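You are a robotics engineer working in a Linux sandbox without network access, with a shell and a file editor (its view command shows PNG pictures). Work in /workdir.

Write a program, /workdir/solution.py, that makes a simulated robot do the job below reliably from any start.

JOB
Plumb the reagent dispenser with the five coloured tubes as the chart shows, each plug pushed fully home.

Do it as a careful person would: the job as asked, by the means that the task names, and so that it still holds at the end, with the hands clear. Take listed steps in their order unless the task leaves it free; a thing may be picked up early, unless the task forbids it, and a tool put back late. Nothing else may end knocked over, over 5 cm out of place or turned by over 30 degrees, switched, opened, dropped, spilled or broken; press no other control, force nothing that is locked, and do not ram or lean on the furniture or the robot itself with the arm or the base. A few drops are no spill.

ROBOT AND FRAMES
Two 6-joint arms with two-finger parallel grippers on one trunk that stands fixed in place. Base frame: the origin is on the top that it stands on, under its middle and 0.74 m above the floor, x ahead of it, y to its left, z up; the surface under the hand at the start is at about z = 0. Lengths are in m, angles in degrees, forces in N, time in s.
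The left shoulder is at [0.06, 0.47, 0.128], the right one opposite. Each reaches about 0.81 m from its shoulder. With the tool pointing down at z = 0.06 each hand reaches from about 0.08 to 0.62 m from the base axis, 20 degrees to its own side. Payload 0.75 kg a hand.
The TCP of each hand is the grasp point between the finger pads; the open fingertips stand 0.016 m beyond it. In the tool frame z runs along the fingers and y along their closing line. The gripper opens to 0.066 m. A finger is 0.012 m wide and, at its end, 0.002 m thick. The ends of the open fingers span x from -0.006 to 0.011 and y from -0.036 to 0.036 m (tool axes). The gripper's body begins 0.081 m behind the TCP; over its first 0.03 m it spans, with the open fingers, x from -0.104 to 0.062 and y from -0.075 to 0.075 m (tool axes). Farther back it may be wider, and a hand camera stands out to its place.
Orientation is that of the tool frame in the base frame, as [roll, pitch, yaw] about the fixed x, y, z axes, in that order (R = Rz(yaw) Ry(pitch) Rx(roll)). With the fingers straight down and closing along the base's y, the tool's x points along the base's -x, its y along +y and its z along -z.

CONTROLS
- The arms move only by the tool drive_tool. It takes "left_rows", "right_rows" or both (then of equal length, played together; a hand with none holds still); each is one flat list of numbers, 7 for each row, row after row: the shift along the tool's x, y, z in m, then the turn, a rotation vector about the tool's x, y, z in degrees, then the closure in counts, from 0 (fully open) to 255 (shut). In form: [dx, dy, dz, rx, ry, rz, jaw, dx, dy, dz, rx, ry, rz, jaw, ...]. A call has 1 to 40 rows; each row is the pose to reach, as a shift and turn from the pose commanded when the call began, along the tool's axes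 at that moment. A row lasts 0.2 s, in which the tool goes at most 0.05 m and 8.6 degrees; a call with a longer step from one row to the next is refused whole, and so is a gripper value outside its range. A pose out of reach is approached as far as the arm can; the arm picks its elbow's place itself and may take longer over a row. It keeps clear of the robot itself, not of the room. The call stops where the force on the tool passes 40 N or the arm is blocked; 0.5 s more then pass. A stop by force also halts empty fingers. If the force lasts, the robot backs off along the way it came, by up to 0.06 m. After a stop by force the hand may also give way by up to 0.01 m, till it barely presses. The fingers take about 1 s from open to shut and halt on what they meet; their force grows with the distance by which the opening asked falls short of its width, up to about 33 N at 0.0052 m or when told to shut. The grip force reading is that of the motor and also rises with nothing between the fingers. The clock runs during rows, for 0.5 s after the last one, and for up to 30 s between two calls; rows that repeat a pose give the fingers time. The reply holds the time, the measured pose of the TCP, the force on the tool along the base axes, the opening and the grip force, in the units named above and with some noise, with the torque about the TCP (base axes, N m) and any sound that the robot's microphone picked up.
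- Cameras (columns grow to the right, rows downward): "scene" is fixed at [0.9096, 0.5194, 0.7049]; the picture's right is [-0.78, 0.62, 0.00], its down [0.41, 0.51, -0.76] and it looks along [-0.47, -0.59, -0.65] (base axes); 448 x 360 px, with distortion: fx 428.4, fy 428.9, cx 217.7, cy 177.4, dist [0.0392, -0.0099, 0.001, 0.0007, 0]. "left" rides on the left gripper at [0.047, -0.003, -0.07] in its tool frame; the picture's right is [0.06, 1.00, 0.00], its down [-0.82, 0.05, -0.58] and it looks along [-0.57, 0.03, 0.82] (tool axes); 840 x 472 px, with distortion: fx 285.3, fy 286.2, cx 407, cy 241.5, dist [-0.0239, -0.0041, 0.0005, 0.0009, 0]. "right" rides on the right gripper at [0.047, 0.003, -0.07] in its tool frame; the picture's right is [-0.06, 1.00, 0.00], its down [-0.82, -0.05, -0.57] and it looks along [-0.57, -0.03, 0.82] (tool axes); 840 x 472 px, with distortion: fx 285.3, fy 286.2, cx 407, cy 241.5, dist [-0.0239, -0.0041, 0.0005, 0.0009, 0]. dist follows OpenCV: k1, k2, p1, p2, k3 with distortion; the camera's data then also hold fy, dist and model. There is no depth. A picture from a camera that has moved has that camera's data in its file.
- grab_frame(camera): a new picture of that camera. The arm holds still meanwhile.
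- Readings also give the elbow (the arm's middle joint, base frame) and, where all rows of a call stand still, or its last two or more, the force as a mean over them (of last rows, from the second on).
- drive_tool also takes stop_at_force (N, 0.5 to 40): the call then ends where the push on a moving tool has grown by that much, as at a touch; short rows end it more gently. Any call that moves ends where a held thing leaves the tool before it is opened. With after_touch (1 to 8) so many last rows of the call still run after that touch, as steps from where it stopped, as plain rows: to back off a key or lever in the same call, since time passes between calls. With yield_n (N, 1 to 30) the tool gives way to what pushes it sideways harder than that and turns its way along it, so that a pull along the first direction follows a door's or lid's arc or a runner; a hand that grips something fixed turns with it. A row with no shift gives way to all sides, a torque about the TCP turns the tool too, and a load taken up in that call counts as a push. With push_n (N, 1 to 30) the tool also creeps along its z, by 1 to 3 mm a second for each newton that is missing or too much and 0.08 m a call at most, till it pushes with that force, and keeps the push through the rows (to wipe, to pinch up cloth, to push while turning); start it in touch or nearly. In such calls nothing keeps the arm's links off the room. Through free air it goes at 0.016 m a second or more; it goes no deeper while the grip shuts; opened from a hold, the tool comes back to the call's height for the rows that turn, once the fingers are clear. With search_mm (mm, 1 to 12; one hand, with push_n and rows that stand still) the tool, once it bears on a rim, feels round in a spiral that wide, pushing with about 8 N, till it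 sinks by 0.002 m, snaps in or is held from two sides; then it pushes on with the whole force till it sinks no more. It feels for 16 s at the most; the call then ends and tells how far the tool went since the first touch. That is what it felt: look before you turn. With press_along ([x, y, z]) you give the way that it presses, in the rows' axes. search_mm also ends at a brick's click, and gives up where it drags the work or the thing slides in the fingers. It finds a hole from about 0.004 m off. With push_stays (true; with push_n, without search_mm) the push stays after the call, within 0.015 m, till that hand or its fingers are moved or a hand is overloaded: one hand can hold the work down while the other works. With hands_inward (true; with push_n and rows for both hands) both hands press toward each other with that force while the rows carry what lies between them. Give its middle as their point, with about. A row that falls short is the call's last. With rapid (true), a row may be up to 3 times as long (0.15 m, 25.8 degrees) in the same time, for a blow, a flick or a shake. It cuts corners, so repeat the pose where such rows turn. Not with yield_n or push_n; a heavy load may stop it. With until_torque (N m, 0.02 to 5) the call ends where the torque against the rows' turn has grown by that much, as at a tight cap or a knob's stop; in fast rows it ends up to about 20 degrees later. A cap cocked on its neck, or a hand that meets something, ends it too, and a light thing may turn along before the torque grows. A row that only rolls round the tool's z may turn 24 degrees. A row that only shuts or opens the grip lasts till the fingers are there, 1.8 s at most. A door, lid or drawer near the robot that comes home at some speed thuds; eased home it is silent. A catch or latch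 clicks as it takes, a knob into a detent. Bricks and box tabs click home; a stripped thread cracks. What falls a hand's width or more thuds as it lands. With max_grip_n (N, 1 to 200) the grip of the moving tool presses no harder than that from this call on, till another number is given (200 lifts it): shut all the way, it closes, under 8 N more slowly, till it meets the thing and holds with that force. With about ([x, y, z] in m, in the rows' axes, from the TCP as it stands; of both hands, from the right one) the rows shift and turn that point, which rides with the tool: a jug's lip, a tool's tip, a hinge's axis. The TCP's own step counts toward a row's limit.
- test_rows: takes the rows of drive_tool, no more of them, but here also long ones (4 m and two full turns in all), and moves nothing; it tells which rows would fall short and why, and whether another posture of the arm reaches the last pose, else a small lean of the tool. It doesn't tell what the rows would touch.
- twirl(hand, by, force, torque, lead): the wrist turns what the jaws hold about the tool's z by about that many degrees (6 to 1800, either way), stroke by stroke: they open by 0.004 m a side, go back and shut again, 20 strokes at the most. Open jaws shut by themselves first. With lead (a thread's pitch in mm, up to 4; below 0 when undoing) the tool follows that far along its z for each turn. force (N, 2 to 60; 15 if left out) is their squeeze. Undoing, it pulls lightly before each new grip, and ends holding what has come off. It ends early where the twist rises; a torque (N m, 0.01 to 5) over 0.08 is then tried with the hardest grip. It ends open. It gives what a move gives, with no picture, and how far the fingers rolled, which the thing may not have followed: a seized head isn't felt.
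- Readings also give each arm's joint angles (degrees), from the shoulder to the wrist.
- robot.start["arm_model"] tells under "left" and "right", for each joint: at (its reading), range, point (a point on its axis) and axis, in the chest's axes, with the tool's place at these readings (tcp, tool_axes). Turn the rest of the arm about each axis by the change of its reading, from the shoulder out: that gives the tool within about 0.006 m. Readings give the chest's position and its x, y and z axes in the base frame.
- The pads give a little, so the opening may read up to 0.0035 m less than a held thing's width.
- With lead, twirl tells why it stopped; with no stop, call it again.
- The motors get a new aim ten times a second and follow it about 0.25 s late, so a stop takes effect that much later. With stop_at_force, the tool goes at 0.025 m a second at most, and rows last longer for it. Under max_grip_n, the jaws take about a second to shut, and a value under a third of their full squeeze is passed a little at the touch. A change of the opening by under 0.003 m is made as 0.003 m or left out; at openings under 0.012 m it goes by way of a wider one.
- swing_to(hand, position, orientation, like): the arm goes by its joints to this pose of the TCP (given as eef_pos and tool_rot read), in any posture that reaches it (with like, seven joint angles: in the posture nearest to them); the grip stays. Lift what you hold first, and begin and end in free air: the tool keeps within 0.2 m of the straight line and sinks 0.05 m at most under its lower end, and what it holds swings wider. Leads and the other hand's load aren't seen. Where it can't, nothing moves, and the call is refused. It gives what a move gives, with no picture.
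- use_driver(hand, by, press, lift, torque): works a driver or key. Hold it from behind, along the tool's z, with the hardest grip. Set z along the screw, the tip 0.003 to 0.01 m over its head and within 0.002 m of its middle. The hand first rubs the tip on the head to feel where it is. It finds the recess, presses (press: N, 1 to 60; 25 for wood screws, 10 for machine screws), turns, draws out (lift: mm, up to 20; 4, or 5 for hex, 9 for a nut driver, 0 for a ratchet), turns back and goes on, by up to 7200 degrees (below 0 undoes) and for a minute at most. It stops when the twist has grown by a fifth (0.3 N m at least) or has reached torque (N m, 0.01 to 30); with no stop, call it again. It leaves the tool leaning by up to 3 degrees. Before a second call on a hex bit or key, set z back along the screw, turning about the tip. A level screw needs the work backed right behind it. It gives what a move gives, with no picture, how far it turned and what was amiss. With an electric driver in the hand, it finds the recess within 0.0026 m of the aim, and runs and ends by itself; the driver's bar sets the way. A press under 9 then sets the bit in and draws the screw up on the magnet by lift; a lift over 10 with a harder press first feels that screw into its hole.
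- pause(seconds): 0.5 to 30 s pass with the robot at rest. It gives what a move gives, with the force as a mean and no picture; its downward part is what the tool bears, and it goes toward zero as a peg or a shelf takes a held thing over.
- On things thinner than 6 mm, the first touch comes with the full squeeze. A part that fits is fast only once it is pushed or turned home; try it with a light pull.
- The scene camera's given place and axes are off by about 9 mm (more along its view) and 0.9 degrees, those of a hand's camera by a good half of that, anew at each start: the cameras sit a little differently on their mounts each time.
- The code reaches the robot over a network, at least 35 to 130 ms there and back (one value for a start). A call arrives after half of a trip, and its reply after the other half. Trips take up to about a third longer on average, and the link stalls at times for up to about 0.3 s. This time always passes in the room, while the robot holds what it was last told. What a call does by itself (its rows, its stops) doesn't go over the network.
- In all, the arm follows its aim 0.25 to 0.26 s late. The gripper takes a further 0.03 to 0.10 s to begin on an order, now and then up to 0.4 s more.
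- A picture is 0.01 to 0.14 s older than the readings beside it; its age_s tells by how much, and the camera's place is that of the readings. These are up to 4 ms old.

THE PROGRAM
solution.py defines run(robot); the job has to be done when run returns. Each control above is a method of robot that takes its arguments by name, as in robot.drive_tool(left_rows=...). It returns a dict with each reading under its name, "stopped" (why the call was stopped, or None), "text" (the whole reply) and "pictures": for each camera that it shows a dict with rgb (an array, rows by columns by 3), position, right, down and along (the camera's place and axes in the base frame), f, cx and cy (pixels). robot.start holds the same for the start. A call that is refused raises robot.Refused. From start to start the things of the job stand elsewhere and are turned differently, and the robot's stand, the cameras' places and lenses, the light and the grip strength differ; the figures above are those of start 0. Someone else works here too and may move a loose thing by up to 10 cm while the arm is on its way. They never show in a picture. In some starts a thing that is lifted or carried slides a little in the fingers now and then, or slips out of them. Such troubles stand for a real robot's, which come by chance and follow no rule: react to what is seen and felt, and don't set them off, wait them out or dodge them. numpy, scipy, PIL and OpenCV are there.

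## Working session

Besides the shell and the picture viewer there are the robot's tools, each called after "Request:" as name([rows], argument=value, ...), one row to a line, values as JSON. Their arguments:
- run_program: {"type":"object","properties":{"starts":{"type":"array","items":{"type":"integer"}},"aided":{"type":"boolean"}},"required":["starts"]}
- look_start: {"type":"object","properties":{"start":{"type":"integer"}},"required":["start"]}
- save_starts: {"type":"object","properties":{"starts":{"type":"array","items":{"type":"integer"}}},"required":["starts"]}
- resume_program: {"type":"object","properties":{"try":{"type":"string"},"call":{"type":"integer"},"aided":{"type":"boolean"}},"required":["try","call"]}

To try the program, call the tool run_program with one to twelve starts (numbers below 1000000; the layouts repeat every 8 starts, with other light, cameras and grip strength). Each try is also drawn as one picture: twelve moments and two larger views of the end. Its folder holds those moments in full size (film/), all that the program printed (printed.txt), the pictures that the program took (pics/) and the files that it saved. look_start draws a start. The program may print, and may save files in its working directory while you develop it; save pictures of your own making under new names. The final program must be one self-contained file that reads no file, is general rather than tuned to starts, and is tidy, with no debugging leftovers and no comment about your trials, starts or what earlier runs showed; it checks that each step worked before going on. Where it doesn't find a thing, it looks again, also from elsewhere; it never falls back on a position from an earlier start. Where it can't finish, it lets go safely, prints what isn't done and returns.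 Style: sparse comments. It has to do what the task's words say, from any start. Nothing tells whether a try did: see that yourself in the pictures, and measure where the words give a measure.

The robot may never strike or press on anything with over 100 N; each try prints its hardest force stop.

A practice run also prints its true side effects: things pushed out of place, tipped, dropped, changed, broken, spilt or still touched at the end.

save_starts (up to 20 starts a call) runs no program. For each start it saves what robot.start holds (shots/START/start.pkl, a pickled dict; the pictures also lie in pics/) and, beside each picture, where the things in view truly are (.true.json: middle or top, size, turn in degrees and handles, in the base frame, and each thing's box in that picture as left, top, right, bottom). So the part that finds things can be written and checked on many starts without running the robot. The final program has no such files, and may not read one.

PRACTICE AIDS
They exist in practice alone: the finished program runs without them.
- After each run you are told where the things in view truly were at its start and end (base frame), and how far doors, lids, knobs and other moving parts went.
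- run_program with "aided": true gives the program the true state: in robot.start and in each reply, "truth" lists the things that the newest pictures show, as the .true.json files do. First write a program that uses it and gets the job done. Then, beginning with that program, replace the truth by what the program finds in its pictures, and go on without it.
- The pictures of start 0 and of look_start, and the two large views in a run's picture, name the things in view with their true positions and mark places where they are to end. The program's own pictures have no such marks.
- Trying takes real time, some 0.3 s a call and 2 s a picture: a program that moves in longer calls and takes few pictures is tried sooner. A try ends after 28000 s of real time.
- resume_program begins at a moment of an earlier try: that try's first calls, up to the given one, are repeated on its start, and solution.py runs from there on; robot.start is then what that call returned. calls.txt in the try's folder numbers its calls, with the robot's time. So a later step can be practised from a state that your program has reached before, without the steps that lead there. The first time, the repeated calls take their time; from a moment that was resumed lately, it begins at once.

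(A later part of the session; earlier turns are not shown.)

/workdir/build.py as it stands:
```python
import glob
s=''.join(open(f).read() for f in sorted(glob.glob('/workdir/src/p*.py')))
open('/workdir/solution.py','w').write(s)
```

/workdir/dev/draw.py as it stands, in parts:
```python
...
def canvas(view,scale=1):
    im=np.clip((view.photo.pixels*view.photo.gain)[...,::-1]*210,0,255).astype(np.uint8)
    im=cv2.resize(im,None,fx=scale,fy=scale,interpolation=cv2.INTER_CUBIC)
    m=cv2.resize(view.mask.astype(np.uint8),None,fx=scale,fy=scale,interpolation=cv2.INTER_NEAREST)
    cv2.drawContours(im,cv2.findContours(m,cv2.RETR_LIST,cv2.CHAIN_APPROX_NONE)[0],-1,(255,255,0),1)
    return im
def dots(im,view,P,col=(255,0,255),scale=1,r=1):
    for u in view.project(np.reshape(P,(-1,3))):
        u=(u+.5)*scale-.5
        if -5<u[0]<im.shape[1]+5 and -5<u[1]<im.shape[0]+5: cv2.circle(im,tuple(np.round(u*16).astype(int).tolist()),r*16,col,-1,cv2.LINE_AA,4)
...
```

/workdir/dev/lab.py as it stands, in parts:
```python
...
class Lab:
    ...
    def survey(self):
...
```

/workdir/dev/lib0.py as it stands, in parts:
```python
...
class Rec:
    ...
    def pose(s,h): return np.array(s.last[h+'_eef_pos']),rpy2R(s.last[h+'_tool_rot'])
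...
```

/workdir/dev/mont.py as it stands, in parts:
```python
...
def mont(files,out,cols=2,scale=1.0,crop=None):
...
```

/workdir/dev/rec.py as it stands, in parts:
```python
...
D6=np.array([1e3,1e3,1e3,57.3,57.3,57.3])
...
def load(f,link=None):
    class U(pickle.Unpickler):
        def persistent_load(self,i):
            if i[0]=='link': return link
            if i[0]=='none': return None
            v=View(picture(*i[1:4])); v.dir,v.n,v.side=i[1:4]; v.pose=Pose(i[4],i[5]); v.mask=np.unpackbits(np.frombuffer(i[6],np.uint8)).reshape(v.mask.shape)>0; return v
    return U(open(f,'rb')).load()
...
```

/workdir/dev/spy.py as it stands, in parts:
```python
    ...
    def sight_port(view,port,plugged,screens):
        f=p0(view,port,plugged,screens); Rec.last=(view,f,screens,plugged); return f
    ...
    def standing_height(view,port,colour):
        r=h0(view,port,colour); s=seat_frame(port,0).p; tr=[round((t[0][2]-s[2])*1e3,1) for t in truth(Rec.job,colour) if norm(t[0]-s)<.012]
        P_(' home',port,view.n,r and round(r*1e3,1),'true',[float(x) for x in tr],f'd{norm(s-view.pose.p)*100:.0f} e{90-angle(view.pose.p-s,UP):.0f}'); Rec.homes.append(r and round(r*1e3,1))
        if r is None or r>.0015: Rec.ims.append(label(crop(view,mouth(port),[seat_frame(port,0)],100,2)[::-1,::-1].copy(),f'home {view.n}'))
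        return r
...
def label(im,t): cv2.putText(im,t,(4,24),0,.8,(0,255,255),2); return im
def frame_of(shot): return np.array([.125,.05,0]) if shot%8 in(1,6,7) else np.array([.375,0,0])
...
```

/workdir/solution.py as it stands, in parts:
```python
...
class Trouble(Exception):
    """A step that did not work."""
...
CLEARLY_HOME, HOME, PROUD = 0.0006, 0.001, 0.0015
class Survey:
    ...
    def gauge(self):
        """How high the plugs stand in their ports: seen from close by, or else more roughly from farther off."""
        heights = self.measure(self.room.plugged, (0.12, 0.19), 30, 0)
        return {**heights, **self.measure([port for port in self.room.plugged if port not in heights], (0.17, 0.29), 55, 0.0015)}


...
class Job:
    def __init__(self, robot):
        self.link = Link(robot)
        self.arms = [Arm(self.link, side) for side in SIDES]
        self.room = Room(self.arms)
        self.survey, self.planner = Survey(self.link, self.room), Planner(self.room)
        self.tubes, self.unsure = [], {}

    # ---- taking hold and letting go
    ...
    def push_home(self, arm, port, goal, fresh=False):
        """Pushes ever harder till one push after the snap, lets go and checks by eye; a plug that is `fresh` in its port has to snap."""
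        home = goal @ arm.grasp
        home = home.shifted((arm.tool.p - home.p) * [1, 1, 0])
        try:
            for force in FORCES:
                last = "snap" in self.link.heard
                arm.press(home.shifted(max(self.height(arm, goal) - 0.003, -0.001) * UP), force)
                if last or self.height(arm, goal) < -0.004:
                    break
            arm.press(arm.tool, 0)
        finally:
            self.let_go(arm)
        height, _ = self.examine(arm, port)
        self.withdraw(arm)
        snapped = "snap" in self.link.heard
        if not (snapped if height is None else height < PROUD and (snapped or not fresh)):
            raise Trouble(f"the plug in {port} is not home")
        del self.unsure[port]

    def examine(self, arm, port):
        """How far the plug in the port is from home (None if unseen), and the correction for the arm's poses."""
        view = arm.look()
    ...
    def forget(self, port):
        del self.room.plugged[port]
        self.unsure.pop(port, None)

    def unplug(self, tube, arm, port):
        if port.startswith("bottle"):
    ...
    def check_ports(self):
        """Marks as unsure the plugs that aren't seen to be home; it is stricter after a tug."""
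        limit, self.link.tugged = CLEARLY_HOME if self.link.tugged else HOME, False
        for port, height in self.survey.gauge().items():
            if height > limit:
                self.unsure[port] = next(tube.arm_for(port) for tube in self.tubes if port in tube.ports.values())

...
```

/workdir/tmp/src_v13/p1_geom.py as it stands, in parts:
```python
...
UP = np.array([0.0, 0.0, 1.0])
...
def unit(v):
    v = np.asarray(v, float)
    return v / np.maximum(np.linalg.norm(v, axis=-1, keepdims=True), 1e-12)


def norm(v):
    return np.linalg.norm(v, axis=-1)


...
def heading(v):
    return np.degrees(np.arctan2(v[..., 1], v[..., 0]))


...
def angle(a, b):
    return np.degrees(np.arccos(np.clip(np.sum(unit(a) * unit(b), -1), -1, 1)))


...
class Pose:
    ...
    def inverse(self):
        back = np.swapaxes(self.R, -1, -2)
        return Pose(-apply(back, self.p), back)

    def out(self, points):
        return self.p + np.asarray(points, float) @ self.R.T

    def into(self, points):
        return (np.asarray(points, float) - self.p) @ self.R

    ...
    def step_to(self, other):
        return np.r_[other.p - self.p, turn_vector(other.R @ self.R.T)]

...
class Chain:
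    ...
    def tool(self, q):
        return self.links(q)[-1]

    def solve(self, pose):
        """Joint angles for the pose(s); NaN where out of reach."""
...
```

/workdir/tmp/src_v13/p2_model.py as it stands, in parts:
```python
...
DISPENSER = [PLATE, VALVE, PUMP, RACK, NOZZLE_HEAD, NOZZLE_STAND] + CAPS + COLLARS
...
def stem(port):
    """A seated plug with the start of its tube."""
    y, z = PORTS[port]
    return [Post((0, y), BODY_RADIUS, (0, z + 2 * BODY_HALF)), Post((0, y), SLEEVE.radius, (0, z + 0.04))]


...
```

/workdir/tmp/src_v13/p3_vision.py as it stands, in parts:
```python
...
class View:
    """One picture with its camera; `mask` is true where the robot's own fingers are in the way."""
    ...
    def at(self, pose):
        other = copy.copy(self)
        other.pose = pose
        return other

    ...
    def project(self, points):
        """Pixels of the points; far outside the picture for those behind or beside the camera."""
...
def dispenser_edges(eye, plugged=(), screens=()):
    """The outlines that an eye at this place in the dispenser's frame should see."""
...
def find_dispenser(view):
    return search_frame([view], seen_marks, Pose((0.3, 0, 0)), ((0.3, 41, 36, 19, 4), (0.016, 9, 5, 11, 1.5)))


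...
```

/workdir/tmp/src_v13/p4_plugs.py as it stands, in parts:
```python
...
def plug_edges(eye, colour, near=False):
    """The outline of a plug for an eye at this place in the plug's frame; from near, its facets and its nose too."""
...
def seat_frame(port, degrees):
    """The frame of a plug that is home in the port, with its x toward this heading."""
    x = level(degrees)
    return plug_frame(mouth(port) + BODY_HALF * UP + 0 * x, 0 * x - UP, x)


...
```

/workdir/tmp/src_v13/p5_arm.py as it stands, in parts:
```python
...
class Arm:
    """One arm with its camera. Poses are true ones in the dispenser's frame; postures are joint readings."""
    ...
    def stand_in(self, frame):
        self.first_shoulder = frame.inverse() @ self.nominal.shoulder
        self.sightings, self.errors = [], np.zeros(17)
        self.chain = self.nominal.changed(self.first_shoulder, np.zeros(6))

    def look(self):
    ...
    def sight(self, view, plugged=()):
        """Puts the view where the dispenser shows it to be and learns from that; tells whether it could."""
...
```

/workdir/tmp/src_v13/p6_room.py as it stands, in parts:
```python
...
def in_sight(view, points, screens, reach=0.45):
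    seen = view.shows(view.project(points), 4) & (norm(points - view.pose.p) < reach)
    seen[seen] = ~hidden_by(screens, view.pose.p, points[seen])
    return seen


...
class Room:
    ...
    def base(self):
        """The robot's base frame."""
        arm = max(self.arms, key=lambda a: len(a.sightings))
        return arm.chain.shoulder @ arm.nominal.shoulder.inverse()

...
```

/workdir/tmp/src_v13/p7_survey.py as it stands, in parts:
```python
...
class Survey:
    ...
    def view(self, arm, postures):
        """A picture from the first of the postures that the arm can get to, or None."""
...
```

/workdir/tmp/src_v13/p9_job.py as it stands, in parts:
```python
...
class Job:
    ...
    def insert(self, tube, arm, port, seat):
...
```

```bash
cd /workdir/dev; cat > k42.py <<'E'
from spy import *
import sys
run=sys.argv[1]; side=sys.argv[2]
d=glob.glob(f'/workdir/runs/{run}*')[0]; shot=int(d.split('start')[1]); F=frame_of(shot)
start=pickle.load(open(f'/workdir/shots/{shot}/start.pkl','rb'))
fs=sorted((x for x in glob.glob(d+'/pics/*.png') if '/000_' not in x),key=lambda x:int(os.path.basename(x).split('_')[0]))
G=[int(l.split()[0]) for l in open(d+'/calls.txt') if 'grab_frame' in l]
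class R: pass
class L:
    def picture(s,cam): return View(picture(d,s.n,cam))
link=L(); link.robot=R(); link.robot.start=start; link.readings=dict(start)
arm=Arm(link,side)
def goto(n):
    link.n=n; v=View(picture(d,n,side)); t=v.pose@arm.given_mount.inverse(); q=arm.nominal.solve(t)
    link.readings.update({f'{side}_eef_pos':t.p,f'{side}_tool_rot':Rotation.from_matrix(t.R).as_euler('xyz',degrees=True),f'{side}_joint angles':np.insert(q,2,0),f'{side}_width':.066})
own=[i+1 for i,f in enumerate(fs) if f.endswith(side+'.png')]
frame,_=find_dispenser(View(picture(d,1,'scene'))); arm.stand_in(frame)
goto(own[0]); view=arm.look(); base=arm.chain.shoulder@arm.nominal.shoulder.inverse()
frame,score=find_dispenser(view.at(base.inverse()@view.pose)); arm.stand_in(frame); view.pose=arm.tool@arm.mount; print(score,arm.sight(view))
for n in own[1:5]: goto(n); print(arm.sight(arm.look()),end=' ')
print(arm.errors.round(3))
plugged={'bottle A':'red','valve 2':'red','bottle B':'yellow','valve 3':'yellow','bottle C':'blue','valve 1':'blue','valve OUT':'green','pump IN':'green','pump OUT':'orange','nozzle':'orange'}
screens=DISPENSER+[p for port in plugged for p in stem(port)]; ims=[]
for n in own:
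    c=G[n-1]
    if c<int(sys.argv[3]): continue
    goto(n); v=arm.look()
    for port in sys.argv[4].split(','):
        middle=seat_frame(port,0).p; toward=v.pose.p-middle; front=middle+.012*unit(toward*[1,1,0])+np.array([[-.008],[.008]])*UP
        if in_sight(v,front,screens,.2).all() and angle(toward,UP)>58:
            f=sight_port(v,port,plugged,[]); w=v.at(f.frame); h=standing_height(w,port,plugged[port])
            print(c,port,f.found,round(f.share,2),(v.pose.step_to(f.frame)*D6).round(1),f'd{norm(toward)*100:.0f} e{90-angle(toward,UP):.0f} hd{heading(toward):.0f}',h and round(h*1e3,1))
            im=canvas(w,5)
            for g in dispenser_edges(w.pose.p,plugged): dots(im,w,g.points,(0,255,0),5)
            S=seat_frame(port,heading(toward))
            for g in plug_edges(S.into(w.pose.p),plugged[port]): dots(im,w,S.out(g.points),(255,0,255),5)
            u=(w.project(middle)*5).astype(int); ims.append(label(cv2.copyMakeBorder(im,300,300,300,300,0)[u[1]+100:u[1]+500,u[0]+100:u[0]+500].copy(),f'{c} {port} {h and round(h*1e3,1)}'))
mont.mont(ims[:24],'../tmp/m.png',6,.8)
E
python k42.py 065_start115 left 660 "nozzle,pump OUT,pump IN"
```

```text
43.02 True
True True True True [ 0.024  0.029 -0.    -0.     0.    -0.054  0.265 -0.447  1.426  0.346  3.526 -0.     0.    -0.     0.001  0.001  0.   ]
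661 pump IN 22 0.56 [-0.6 -0.5  0.5  0.1 -0.1 -0.2] d8 e3 hd-4 -0.0
673 pump OUT 12 0.5 [-0.1 -0.9  1.1  0.2 -0.1 -0.3] d11 e5 hd-16 -0.1
702 nozzle 9 0.26 [ 0.7 -1.2  0.7 -0.2 -0.1 -0.2] d16 e27 hd61 0.6
704 nozzle 14 0.42 [ 1.   0.1  1.6 -0.2 -0.1  0.1] d15 e2 hd122 1.3
706 nozzle 8 0.24 [ 1.4 -0.8  1.2 -0.1 -0.1 -0. ] d14 e27 hd128 1.2
708 pump OUT 24 0.71 [-0.3 -1.2  1.3 -0.1 -0.2 -0.1] d17 e21 hd46 0.3
708 pump IN 13 0.34 [-0.3 -1.2  1.4 -0.1 -0.2 -0.1] d20 e18 hd54 None
723 nozzle 22 0.65 [ 1.5  0.1  0.8 -0.2  0.1 -0.1] d14 e16 hd100 0.9
738 nozzle 20 0.59 [ 1.6 -0.2  0.3 -0.3  0.  -0.1] d14 e15 hd101 0.5
810 nozzle 8 0.24 [ 0.6 -1.5  0.7 -0.2  0.  -0.2] d15 e27 hd53 -0.0
826 pump OUT 23 0.68 [ 0.5 -1.6  1.3 -0.   0.1 -0.2] d15 e12 hd50 -0.6
826 pump IN 26 0.7 [ 0.5 -1.6  1.4 -0.   0.1 -0.2] d18 e10 hd58 1.0
872 nozzle 8 0.24 [ 0.9  0.   1.5 -0.  -0.1 -0. ] d15 e21 hd141 0.7
874 nozzle 15 0.44 [ 1.8  0.7  1.4 -0.1 -0.2  0.3] d16 e4 hd128 1.4
876 nozzle 17 0.5 [ 1.5 -1.2  1.1 -0.3  0.1 -0.3] d16 e8 hd61 1.4
889 pump OUT 23 0.7 [ 0.2 -1.8  1.7  0.2  0.1 -0.1] d14 e18 hd48 -0.1
889 pump IN 31 0.86 [ 0.3 -1.8  1.8  0.2  0.1 -0.1] d17 e15 hd58 -0.0
```

View /workdir/tmp/m.png

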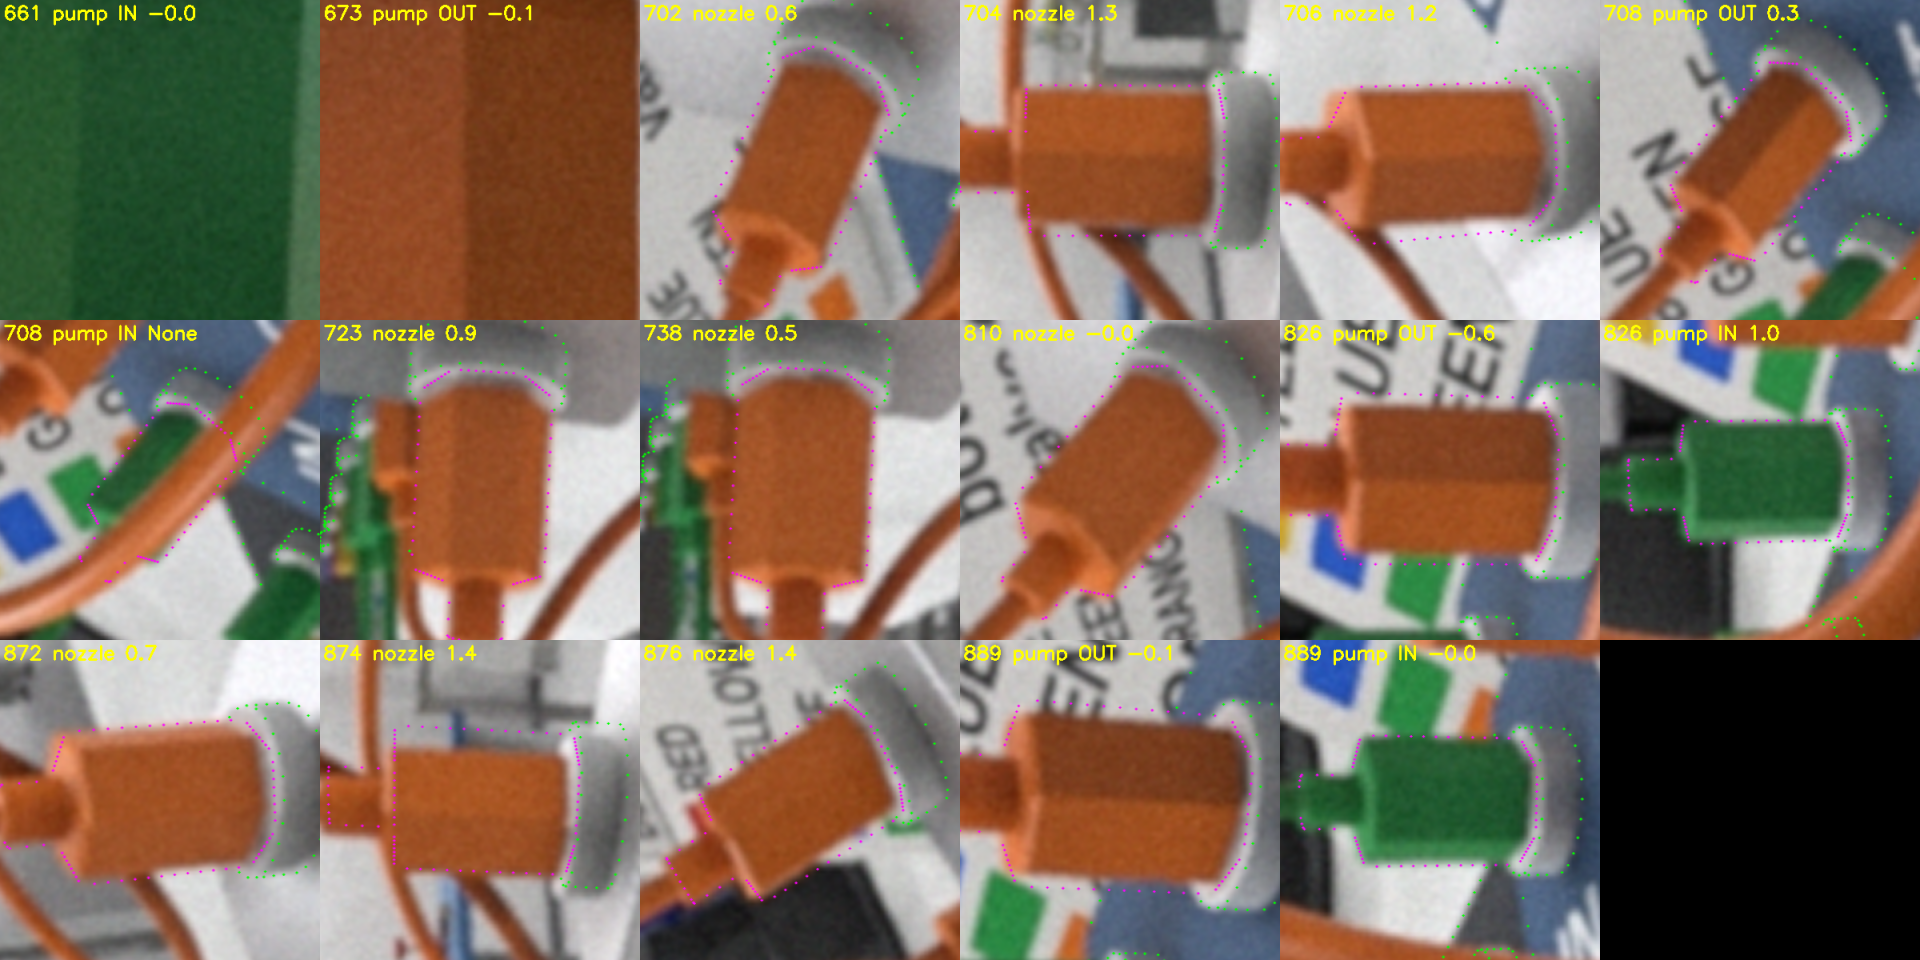

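```bash
cd /workdir; cat > dev/e17.py <<'E'
import sys; sys.path.insert(0,'/workdir/dev'); from ed import *
sub(J,'''        self.tubes, self.unsure = [], {}
''','''        self.tubes, self.unsure, self.pushed_twice = [], {}, set()
''')
sub(J,'''            raise Trouble(f"the plug in {port} is not home")
        del self.unsure[port]
''','''            raise Trouble(f"the plug in {port} is not home")
        del self.unsure[port]
        if not fresh:
            self.pushed_twice.add(port)
''')
sub(J,'''        self.unsure.pop(port, None)
''','''        self.unsure.pop(port, None)
        self.pushed_twice.discard(port)
''')
sub(J,'''        """Marks as unsure the plugs that aren't seen to be home; it is stricter after a tug."""
        limit, self.link.tugged = CLEARLY_HOME if self.link.tugged else HOME, False
        for port, height in self.survey.gauge().items():
            if height > limit:
''','''        """Marks as unsure the plugs that aren't seen to be home; it is stricter after a tug, and milder after a second push."""
        tugged, self.link.tugged = self.link.tugged, False
        for port, height in self.survey.gauge().items():
            if height > (CLEARLY_HOME if tugged else 2 * HOME if port in self.pushed_twice else HOME):
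''')
E
python dev/e17.py && python build.py && python dev/lint.py; diff tmp/solution_v13.py solution.py; cp solution.py tmp/solution_v14.py; cp -r src tmp/src_v14
```

```text
unused arg chart_marks _
['                print(f"{tube.colour} tube: {trouble}")', '        print(f"Stopped: {trouble}")', '    print(f"Not plumbed: {\', \'.join(missing)}" if missing else "All five tubes are plumbed.")']
longest 177
2007c2007
<         self.tubes, self.unsure = [], {}
---
>         self.tubes, self.unsure, self.pushed_twice = [], {}, set()
2452a2453,2454
>         if not fresh:
>             self.pushed_twice.add(port)
2484a2487
>         self.pushed_twice.discard(port)
2597,2598c2600,2601
<         """Marks as unsure the plugs that aren't seen to be home; it is stricter after a tug."""
<         limit, self.link.tugged = CLEARLY_HOME if self.link.tugged else HOME, False
---
>         """Marks as unsure the plugs that aren't seen to be home; it is stricter after a tug, and milder after a second push."""
>         tugged, self.link.tugged = self.link.tugged, False
2600c2603
<             if height > limit:
---
>             if height > (CLEARLY_HOME if tugged else 2 * HOME if port in self.pushed_twice else HOME):
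```

Request:
run_program(starts=[118,119,120,121,122,123,124])

```text
start 118: the program ran to its end; ended at 1130 s after 728 calls; force stops 0; side effects: none; picture: runs/067_start118/film.png
truly, at the start (base frame, m): red tube middle [0.257, -0.205, 0.003]; red plug middle [0.249, -0.079, 0.007], turned -96.0 degrees; red plug middle [0.213, -0.093, 0.007], turned -87.0 degrees; yellow tube middle [0.263, 0.14, 0.003]; yellow plug middle [0.242, 0.024, 0.007], turned -66.0 degrees; yellow plug middle [0.209, 0.033, 0.007], turned -129.0 degrees; blue tube middle [0.329, 0.245, 0.004]; blue plug middle [0.32, 0.152, 0.007], turned -105.0 degrees; blue plug middle [0.262, 0.185, 0.011], turned 168.0 degrees; green tube middle [0.303, 0.082, 0.003]; green plug middle [0.32, 0.001, 0.007], turned -132.0 degrees; green plug middle [0.285, -0.001, 0.007], turned -91.0 degrees; orange tube middle [0.268, -0.218, 0.006]; orange plug middle [0.307, -0.14, 0.007], turned 83.0 degrees; orange plug middle [0.272, -0.128, 0.007], turned 77.0 degrees; rinse bottle middle [0.125, -0.107, 0.064], turned 90.0 degrees
truly, at the end (base frame, m): red tube middle [0.137, -0.087, 0.187]; red plug middle [0.125, -0.243, 0.129], turned -71.0 degrees; red plug middle [0.125, 0.014, 0.07], turned -101.0 degrees; yellow tube middle [0.148, -0.053, 0.192]; yellow plug middle [0.125, 0.05, 0.07], turned -179.0 degrees; yellow plug middle [0.125, -0.175, 0.129], turned -151.0 degrees; blue tube middle [0.137, -0.044, 0.168]; blue plug middle [0.125, -0.023, 0.07], turned -125.0 degrees; blue plug middle [0.126, -0.107, 0.129], turned -57.0 degrees; green tube middle [0.156, 0.122, 0.106]; green plug middle [0.125, 0.086, 0.07], turned -84.0 degrees; green plug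 middle [0.125, 0.152, 0.082], turned -5.0 degrees; orange tube middle [0.132, 0.215, 0.175]; orange plug middle [0.125, 0.192, 0.082], turned -75.0 degrees; orange plug middle [0.125, 0.272, 0.116], turned -157.0 degrees; buffer bottle middle [0.125, -0.243, 0.064], turned 90.0 degrees
All five tubes are plumbed.

start 119: the program ran to its end; ended at 1016 s after 685 calls; force stops 0; side effects: none; picture: runs/067_start119/film.png
truly, at the start (base frame, m): red tube middle [0.201, -0.162, 0.003]; red plug middle [0.239, -0.047, 0.007], turned -106.0 degrees; red plug middle [0.204, -0.037, 0.007], turned -100.0 degrees; yellow tube middle [0.258, 0.144, 0.003]; yellow plug middle [0.252, 0.024, 0.007], turned -100.0 degrees; yellow plug middle [0.217, 0.033, 0.007], turned -108.0 degrees; blue tube middle [0.296, 0.29, 0.003]; blue plug middle [0.344, 0.215, 0.007], turned -66.0 degrees; blue plug middle [0.31, 0.202, 0.007], turned -65.0 degrees; green tube middle [0.344, 0.052, 0.003]; green plug middle [0.333, -0.032, 0.007], turned -108.0 degrees; green plug middle [0.299, -0.019, 0.007], turned -99.0 degrees; orange tube middle [0.346, -0.198, 0.003]; orange plug middle [0.316, -0.114, 0.007], turned -50.0 degrees; orange plug middle [0.285, -0.133, 0.007], turned -55.0 degrees; rinse bottle middle [0.125, -0.107, 0.064], turned 90.0 degrees
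truly, at the end (base frame, m): red tube middle [0.081, -0.103, 0.165]; red plug middle [0.125, -0.243, 0.129], turned -64.0 degrees; red plug middle [0.125, 0.014, 0.07], turned -130.0 degrees; yellow tube middle [0.124, -0.05, 0.2]; yellow plug middle [0.125, 0.05, 0.07], turned -173.0 degrees; yellow plug middle [0.125, -0.175, 0.129], turned -179.0 degrees; blue tube middle [0.138, -0.042, 0.169]; blue plug middle [0.125, -0.022, 0.07], turned -125.0 degrees; blue plug middle [0.126, -0.107, 0.129], turned -44.0 degrees; green tube middle [0.159, 0.123, 0.113]; green plug middle [0.125, 0.086, 0.07], turned -105.0 degrees; green plug middle [0.125, 0.152, 0.082], turned 0.0 degrees; orange tube middle [0.132, 0.216, 0.177]; orange plug middle [0.125, 0.192, 0.082], turned -65.0 degrees; orange plug middle [0.125, 0.272, 0.116], turned -135.0 degrees; buffer bottle middle [0.125, -0.243, 0.064], turned 90.0 degrees
All five tubes are plumbed.

start 120: the program ran to its end; ended at 2459 s after 1485 calls; force stops 1, the hardest at 40 N; side effects: none; picture: runs/067_start120/film.png
truly, at the start (base frame, m): red tube middle [0.557, -0.225, 0.005]; red plug middle [0.486, -0.119, 0.008], turned -143.0 degrees; red plug middle [0.468, -0.147, 0.007], turned 134.0 degrees; yellow tube middle [0.462, 0.119, 0.003]; yellow plug middle [0.506, 0.009, 0.007], turned -62.0 degrees; yellow plug middle [0.471, 0.001, 0.007], turned -86.0 degrees; blue tube middle [0.562, 0.24, 0.003]; blue plug middle [0.581, 0.153, 0.007], turned -86.0 degrees; blue plug middle [0.545, 0.153, 0.007], turned -86.0 degrees; green tube middle [0.56, 0.034, 0.003]; green plug middle [0.587, -0.045, 0.007], turned -82.0 degrees; green plug middle [0.551, -0.049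, 0.007], turned -72.0 degrees; orange tube middle [0.555, -0.241, 0.006]; orange plug middle [0.6, -0.163, 0.008], turned 153.0 degrees; orange plug middle [0.566, -0.154, 0.008], turned 158.0 degrees; tubing chart middle [0.193, 0.145, 0.133], turned 80.0 degrees
truly, at the end (base frame, m): red tube middle [0.397, -0.165, 0.141]; red plug middle [0.375, -0.292, 0.129], turned -60.0 degrees; red plug middle [0.375, -0.036, 0.07], turned -142.0 degrees; yellow tube middle [0.367, -0.104, 0.182]; yellow plug middle [0.375, 0.0, 0.07], turned -131.0 degrees; yellow plug middle [0.375, -0.224, 0.129], turned -163.0 degrees; blue tube middle [0.381, -0.092, 0.163]; blue plug middle [0.375, -0.072, 0.07], turned -90.0 degrees; blue plug middle [0.375, -0.156, 0.129], turned -50.0 degrees; green tube middle [0.374, 0.107, 0.102]; green plug middle [0.374, 0.102, 0.084], turned 36.0 degrees; green plug middle [0.375, 0.036, 0.07], turned 123.0 degrees; orange tube middle [0.408, 0.176, 0.148]; orange plug middle [0.375, 0.222, 0.116], turned -55.0 degrees; orange plug middle [0.375, 0.142, 0.082], turned -19.0 degrees; buffer bottle middle [0.375, -0.292, 0.064], turned 90.0 degrees
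yellow tube: the plug in bottle B is not home
yellow tube: the plug in bottle B is not home
yellow tube: the plug in bottle B is not home
yellow tube: pulling the plug would lift bottle B
green tube: the plug is no longer where it was
green tube: the fingers did not close on the plug
green tube: the arm did not get to its pose: stopped in row 3 (right hand): the force on the tool passed its limit at 40 N (the readings are from after the stop); the commanded pose is now the measured one
yellow tube: the plug in bottle B is not home
yellow tube: the plug in bottle B is not home
yellow tube: pulling the plug would lift bottle B
All five tubes are plumbed.

start 121: the program ran to its end; ended at 1238 s after 843 calls; force stops 0; side effects: none; picture: runs/067_start121/film.png
truly, at the start (base frame, m): red tube middle [0.206, -0.223, 0.004]; red plug middle [0.25, -0.11, 0.007], turned -16.0 degrees; red plug middle [0.219, -0.098, 0.007], turned -13.0 degrees; yellow tube middle [0.262, 0.153, 0.003]; yellow plug middle [0.252, 0.033, 0.007], turned -48.0 degrees; yellow plug middle [0.219, 0.048, 0.007], turned -128.0 degrees; blue tube middle [0.327, 0.291, 0.003]; blue plug middle [0.333, 0.202, 0.007], turned -93.0 degrees; blue plug middle [0.298, 0.207, 0.007], turned -144.0 degrees; green tube middle [0.268, 0.034, 0.003]; green plug middle [0.243, -0.032, 0.007], turned -37.0 degrees; green plug middle [0.207, -0.025, 0.007], turned -123.0 degrees; orange tube middle [0.279, -0.289, 0.003]; orange plug middle [0.322, -0.211, 0.007], turned -96.0 degrees; orange plug middle [0.296, -0.204, 0.007], turned -120.0 degrees; rinse bottle middle [0.125, -0.107, 0.064], turned 90.0 degrees
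truly, at the end (base frame, m): red tube middle [0.149, -0.1, 0.192]; red plug middle [0.125, -0.242, 0.129], turned -92.0 degrees; red plug middle [0.125, 0.014, 0.07], turned -96.0 degrees; yellow tube middle [0.114, -0.055, 0.199]; yellow plug middle [0.125, 0.05, 0.07], turned -176.0 degrees; blue tube middle [0.127, -0.044, 0.175]; blue plug middle [0.125, -0.022, 0.07], turned -122.0 degrees; green tube middle [0.116, 0.105, 0.143]; green plug middle [0.125, 0.152, 0.082], turned -1.0 degrees; green plug middle [0.125, 0.086, 0.07], turned 8.0 degrees; orange tube middle [0.128, 0.218, 0.179]; orange plug middle [0.125, 0.192, 0.082], turned -71.0 degrees; orange plug middle [0.125, 0.272, 0.116], turned -127.0 degrees; buffer bottle middle [0.125, -0.243, 0.064], turned 90.0 degrees; dye bottle middle [0.125, -0.175, 0.064], turned 90.0 degrees
blue tube: the fingers did not close on the plug
green tube: the bore of valve OUT was not found
All five tubes are plumbed.

start 122: the program ran to its end; ended at 1171 s after 734 calls; force stops 0; side effects: none; picture: runs/067_start122/film.png
truly, at the start (base frame, m): red tube middle [0.478, -0.254, 0.003]; red plug middle [0.501, -0.132, 0.007], turned -81.0 degrees; red plug middle [0.465, -0.131, 0.007], turned -81.0 degrees; yellow tube middle [0.48, 0.136, 0.003]; yellow plug middle [0.51, 0.022, 0.007], turned -68.0 degrees; yellow plug middle [0.475, 0.018, 0.007], turned -93.0 degrees; blue tube middle [0.556, 0.274, 0.003]; blue plug middle [0.562, 0.186, 0.007], turned -94.0 degrees; blue plug middle [0.527, 0.191, 0.007], turned -94.0 degrees; green tube middle [0.584, -0.021, 0.003]; green plug middle [0.574, -0.105, 0.007], turned -107.0 degrees; green plug middle [0.54,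 -0.093, 0.007], turned -98.0 degrees; orange tube middle [0.604, -0.29, 0.003]; orange plug middle [0.592, -0.202, 0.007], turned -63.0 degrees; orange plug middle [0.558, -0.214, 0.007], turned -67.0 degrees; rinse bottle middle [0.375, -0.157, 0.064], turned 90.0 degrees
truly, at the end (base frame, m): red tube middle [0.377, -0.154, 0.174]; red plug middle [0.375, -0.292, 0.129], turned -92.0 degrees; red plug middle [0.375, -0.036, 0.07], turned -141.0 degrees; yellow tube middle [0.401, -0.101, 0.188]; yellow plug middle [0.375, 0.0, 0.07], turned -35.0 degrees; yellow plug middle [0.376, -0.225, 0.129], turned -95.0 degrees; blue tube middle [0.384, -0.094, 0.17]; blue plug middle [0.375, -0.072, 0.07], turned -95.0 degrees; blue plug middle [0.375, -0.157, 0.129], turned -45.0 degrees; green tube middle [0.394, 0.082, 0.098]; green plug middle [0.375, 0.036, 0.07], turned -55.0 degrees; green plug middle [0.375, 0.102, 0.082], turned 30.0 degrees; orange tube middle [0.398, 0.185, 0.117]; orange plug middle [0.375, 0.222, 0.116], turned -96.0 degrees; orange plug middle [0.375, 0.142, 0.082], turned -91.0 degrees; buffer bottle middle [0.375, -0.293, 0.064], turned 90.0 degrees
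green tube: the fingers did not close on the plug
All five tubes are plumbed.

start 123: the program ran to its end; ended at 1130 s after 729 calls; force stops 0; side effects: none; picture: runs/067_start123/film.png
truly, at the start (base frame, m): red tube middle [0.484, -0.177, 0.003]; red plug middle [0.508, -0.055, 0.007], turned -81.0 degrees; red plug middle [0.472, -0.053, 0.007], turned -81.0 degrees; yellow tube middle [0.495, 0.207, 0.003]; yellow plug middle [0.494, 0.085, 0.007], turned -153.0 degrees; yellow plug middle [0.461, 0.099, 0.007], turned -173.0 degrees; blue tube middle [0.544, 0.256, 0.003]; blue plug middle [0.559, 0.169, 0.007], turned -88.0 degrees; blue plug middle [0.523, 0.17, 0.007], turned -88.0 degrees; green tube middle [0.566, 0.011, 0.003]; green plug middle [0.582, -0.072, 0.007], turned -90.0 degrees; green plug middle [0.546, -0.07, 0.007], turned -81.0 degrees; orange tube middle [0.564, -0.338, 0.003]; orange plug middle [0.567, -0.25, 0.007], turned -74.0 degrees; orange plug middle [0.531, -0.256, 0.007], turned -77.0 degrees; dye bottle middle [0.375, -0.225, 0.064], turned 90.0 degrees
truly, at the end (base frame, m): red tube middle [0.407, -0.152, 0.171]; red plug middle [0.375, -0.293, 0.129], turned -95.0 degrees; red plug middle [0.375, -0.036, 0.07], turned -118.0 degrees; yellow tube middle [0.42, -0.109, 0.167]; yellow plug middle [0.375, 0.0, 0.07], turned -113.0 degrees; yellow plug middle [0.375, -0.225, 0.129], turned -56.0 degrees; blue tube middle [0.382, -0.094, 0.169]; blue plug middle [0.375, -0.072, 0.07], turned -76.0 degrees; blue plug middle [0.375, -0.157, 0.129], turned -43.0 degrees; green tube middle [0.391, 0.078, 0.089]; green plug middle [0.375, 0.036, 0.07], turned -47.0 degrees; green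 plug middle [0.375, 0.102, 0.082], turned 35.0 degrees; orange tube middle [0.399, 0.193, 0.118]; orange plug middle [0.375, 0.222, 0.116], turned -93.0 degrees; orange plug middle [0.375, 0.142, 0.082], turned -96.0 degrees; buffer bottle middle [0.375, -0.293, 0.064], turned 90.0 degrees
All five tubes are plumbed.

start 124: the program ran to its end; ended at 2961 s after 1803 calls; force stops 2, the hardest at 40 N; side effects: none; picture: runs/067_start124/film.png
truly, at the start (base frame, m): red tube middle [0.474, -0.253, 0.003]; red plug middle [0.497, -0.131, 0.007], turned -85.0 degrees; red plug middle [0.461, -0.13, 0.007], turned -78.0 degrees; yellow tube middle [0.49, 0.08, 0.003]; yellow plug middle [0.503, -0.04, 0.007], turned -94.0 degrees; yellow plug middle [0.468, -0.031, 0.007], turned -122.0 degrees; blue tube middle [0.532, 0.147, 0.003]; blue plug middle [0.56, 0.063, 0.007], turned -80.0 degrees; blue plug middle [0.524, 0.058, 0.007], turned -80.0 degrees; green tube middle [0.57, 0.021, 0.003]; green plug middle [0.6, -0.044, 0.007], turned -91.0 degrees; green plug middle [0.564, -0.044, 0.007], turned -174.0 degrees; orange tube middle [0.525, -0.28, 0.003]; orange plug middle [0.555, -0.196, 0.007], turned -93.0 degrees; orange plug middle [0.519, -0.191, 0.007], turned -94.0 degrees; rinse bottle middle [0.375, -0.157, 0.064], turned 90.0 degrees
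truly, at the end (base frame, m): red tube middle [0.405, -0.152, 0.187]; red plug middle [0.375, -0.292, 0.129], turned -94.0 degrees; red plug middle [0.375, -0.036, 0.07], turned -100.0 degrees; yellow tube middle [0.357, -0.116, 0.122]; yellow plug middle [0.376, -0.224, 0.129], turned -81.0 degrees; yellow plug middle [0.375, 0.0, 0.07], turned -126.0 degrees; blue tube middle [0.385, -0.094, 0.167]; blue plug middle [0.375, -0.072, 0.07], turned -75.0 degrees; blue plug middle [0.375, -0.157, 0.129], turned -21.0 degrees; green tube middle [0.492, 0.376, 0.016]; green plug middle [0.452, 0.374, 0.008], turned 38.0 degrees; green plug middle [0.551, 0.444, 0.008], turned 169.0 degrees; orange tube middle [0.414, 0.198, 0.128]; orange plug middle [0.375, 0.142, 0.082], turned 170.0 degrees; orange plug middle [0.375, 0.222, 0.116], turned -104.0 degrees; buffer bottle middle [0.375, -0.292, 0.064], turned 90.0 degrees
green tube: the plug moves away from the hand
green tube: the plug in pump IN is not home
green tube: the hand does not come free of the tube
orange tube: the arm did not get to its pose: stopped in row 3 (right hand): the force on the tool passed its limit at 40 N (the readings are from after the stop); the commanded pose is now the measured one
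orange tube: the arm did not get to its pose: stopped in row 5 (right hand): the force on the tool passed its limit at 40 N (the readings are from after the stop); the commanded pose is now the measured one
orange tube: the bore of pump OUT was not found
orange tube: the bore of pump OUT was not found
orange tube: the plug is no longer where it was
orange tube: no loose plug within reach
orange tube: the hand does not come free of the tube
orange tube: the hand does not come free of the tube
orange tube: the plug in pump OUT is not home
green tube: the fingers did not close on the plug
green tube: no loose plug within reach
green tube: no loose plug within reach
green tube: the free plug is out of reach
green tube: the free plug is out of reach
green tube: the free plug is out of reach
green tube: the plug is no longer where it was
green tube: the free plug is out of reach
green tube: the free plug was not found
green tube: the free plug was not found
green tube: the free plug was not found
green tube: the plug is no longer where it was
Not plumbed: green
```

```bash
cd /workdir; nproc; uptime; ls runs/067_start120/pics | wc -l; python - <<'E'
for s in (120,124):
    L=[l.split() for l in open(f'/workdir/runs/067_start{s}/calls.txt')]
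    print(s,[(l[0],l[1],' '.join(l[3:])) for l in L if len(l)>4 or l[3] in('swing_to','pause')])
E
```

```text
2
 02:47:03 up 20:23,  0 users,  load average: 0.11, 0.09, 0.14
730
120 [('1', '1.9', 'swing_to'), ('3', '5.7', 'swing_to'), ('60', '141.2', 'pause'), ('68', '155.1', 'pause'), ('76', '168.1', 'pause'), ('184', '304.9', 'pause'), ('297', '455.4', 'pause'), ('299', '464.1', 'pause'), ('420', '634.3', 'swing_to'), ('438', '668.9', 'swing_to'), ('478', '737.0', 'pause'), ('643', '958.0', 'swing_to'), ('686', '1028.7', 'pause'), ('694', '1045.6', 'pause'), ('719', '1085.5', 'pause'), ('727', '1101.1', 'pause'), ('778', '1173.4', 'pause'), ('786', '1184.9', 'pause'), ('808', '1218.3', 'pause'), ('810', '1226.8', 'pause'), ('812', '1232.4', 'pause'), ('816', '1238.3', 'pause'), ('824', '1251.7', 'pause'), ('832', '1265.9', 'pause'), ('857', '1307.2', 'pause'), ('865', '1319.1', 'pause'), ('890', '1355.4', 'pause'), ('898', '1368.6', 'pause'), ('947', '1453.7', 'pause'), ('955', '1465.9', 'pause'), ('963', '1477.9', 'pause'), ('988', '1515.8', 'pause'), ('996', '1527.2', 'pause'), ('1022', '1560.3', 'pause'), ('1024', '1568.9', 'pause'), ('1026', '1574.5', 'pause'), ('1030', '1579.8', 'pause'), ('1038', '1591.8', 'pause'), ('1062', '1626.5', 'pause'), ('1070', '1641.3', 'pause'), ('1072', '1650.0', 'pause'), ('1080', '1666.4', 'pause'), ('1090', '1680.9', 'swing_to'), ('1101', '1690.6', 'swing_to'), ('1132', '1747.5', 'pause'), ('1140', '1763.6', 'pause'), ('1150', '1780.6', 'pause'), ('1190', '1831.2', 'swing_to'), ('1261', '1908.8', 'swing_to'), ('1298', '2016.3', 'swing_to')]
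124 [('1', '1.8', 'swing_to'), ('3', '5.2', 'swing_to'), ('13', '23.8', 'swing_to'), ('59', '128.8', 'pause'), ('175', '289.0', 'pause'), ('206', '325.2', 'pause'), ('214', '341.7', 'pause'), ('331', '504.8', 'swing_to'), ('333', '506.1', 'pause'), ('432', '630.7', 'swing_to'), ('437', '638.8', 'swing_to'), ('457', '679.6', 'swing_to'), ('463', '687.8', 'swing_to'), ('468', '699.2', 'pause'), ('592', '903.6', 'pause'), ('614', '934.8', 'pause'), ('616', '943.6', 'pause'), ('618', '948.9', 'pause'), ('622', '955.1', 'pause'), ('678', '1021.4', 'swing_to'), ('740', '1096.2', 'swing_to'), ('743', '1099.2', 'swing_to'), ('797', '1157.5', 'swing_to'), ('828', '1204.0', 'swing_to'), ('906', '1373.4', 'swing_to'), ('921', '1395.4', 'swing_to'), ('1038', '1543.0', 'swing_to'), ('1067', '1593.6', 'swing_to'), ('1087', '1629.8', 'pause'), ('1089', '1638.6', 'pause'), ('1091', '1645.2', 'pause'), ('1095', '1651.7', 'pause'), ('1103', '1664.5', 'pause'), ('1116', '1676.1', 'swing_to'), ('1130', '1698.1', 'pause'), ('1133', '1700.4', 'swing_to'), ('1137', '1705.0', 'swing_to'), ('1145', '1710.9', 'swing_to'), ('1159', '1726.5', 'swing_to'), ('1163', '1730.5', 'swing_to'), ('1209', '1783.8', 'swing_to'), ('1212', '1786.4', 'swing_to'), ('1229', '1805.3', 'swing_to'), ('1251', '1829.5', 'swing_to'), ('1254', '1832.6', 'swing_to'), ('1256', '1835.0', 'swing_to'), ('1259', '1838.2', 'swing_to'), ('1261', '1840.6', 'swing_to'), ('1325', '1923.4', 'swing_to'), ('1336', '1945.3', 'swing_to'), ('1459', '2214.0', 'pause'), ('1461', '2222.8', 'pause'), ('1463', '2228.5', 'pause'), ('1466', '2233.3', 'pause'), ('1476', '2251.7', 'pause'), ('1487', '2271.0', 'swing_to'), ('1489', '2272.2', 'pause'), ('1500', '2295.9', 'pause'), ('1502', '2304.6', 'pause'), ('1504', '2310.2', 'pause'), ('1507', '2315.2',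 'pause'), ('1515', '2328.8', 'pause'), ('1523', '2341.4', 'pause'), ('1534', '2362.0', 'pause'), ('1536', '2371.0', 'pause'), ('1538', '2376.7', 'pause'), ('1541', '2381.7', 'pause'), ('1553', '2406.1', 'pause'), ('1560', '2421.5', 'swing_to'), ('1562', '2422.8', 'pause'), ('1573', '2448.1', 'pause'), ('1575', '2456.8', 'pause'), ('1577', '2461.6', 'pause'), ('1580', '2466.6', 'pause'), ('1588', '2480.5', 'pause'), ('1596', '2496.9', 'pause'), ('1609', '2527.8', 'pause'), ('1611', '2536.9', 'pause'), ('1613', '2541.8', 'pause'), ('1617', '2547.7', 'pause'), ('1624', '2566.8', 'swing_to'), ('1626', '2568.1', 'pause'), ('1634', '2584.6', 'pause'), ('1666', '2648.4', 'pause'), ('1668', '2657.1', 'pause'), ('1670', '2663.4', 'pause'), ('1673', '2668.3', 'pause'), ('1686', '2687.5', 'pause'), ('1688', '2696.2', 'pause'), ('1690', '2702.5', 'pause'), ('1693', '2707.6', 'pause'), ('1707', '2730.2', 'pause'), ('1709', '2739.0', 'pause'), ('1711', '2745.3', 'pause'), ('1714', '2750.3', 'pause'), ('1727', '2771.0', 'pause'), ('1729', '2780.1', 'pause'), ('1731', '2786.5', 'pause'), ('1734', '2792.0', 'pause'), ('1742', '2808.3', 'pause'), ('1750', '2821.6', 'pause')]
```

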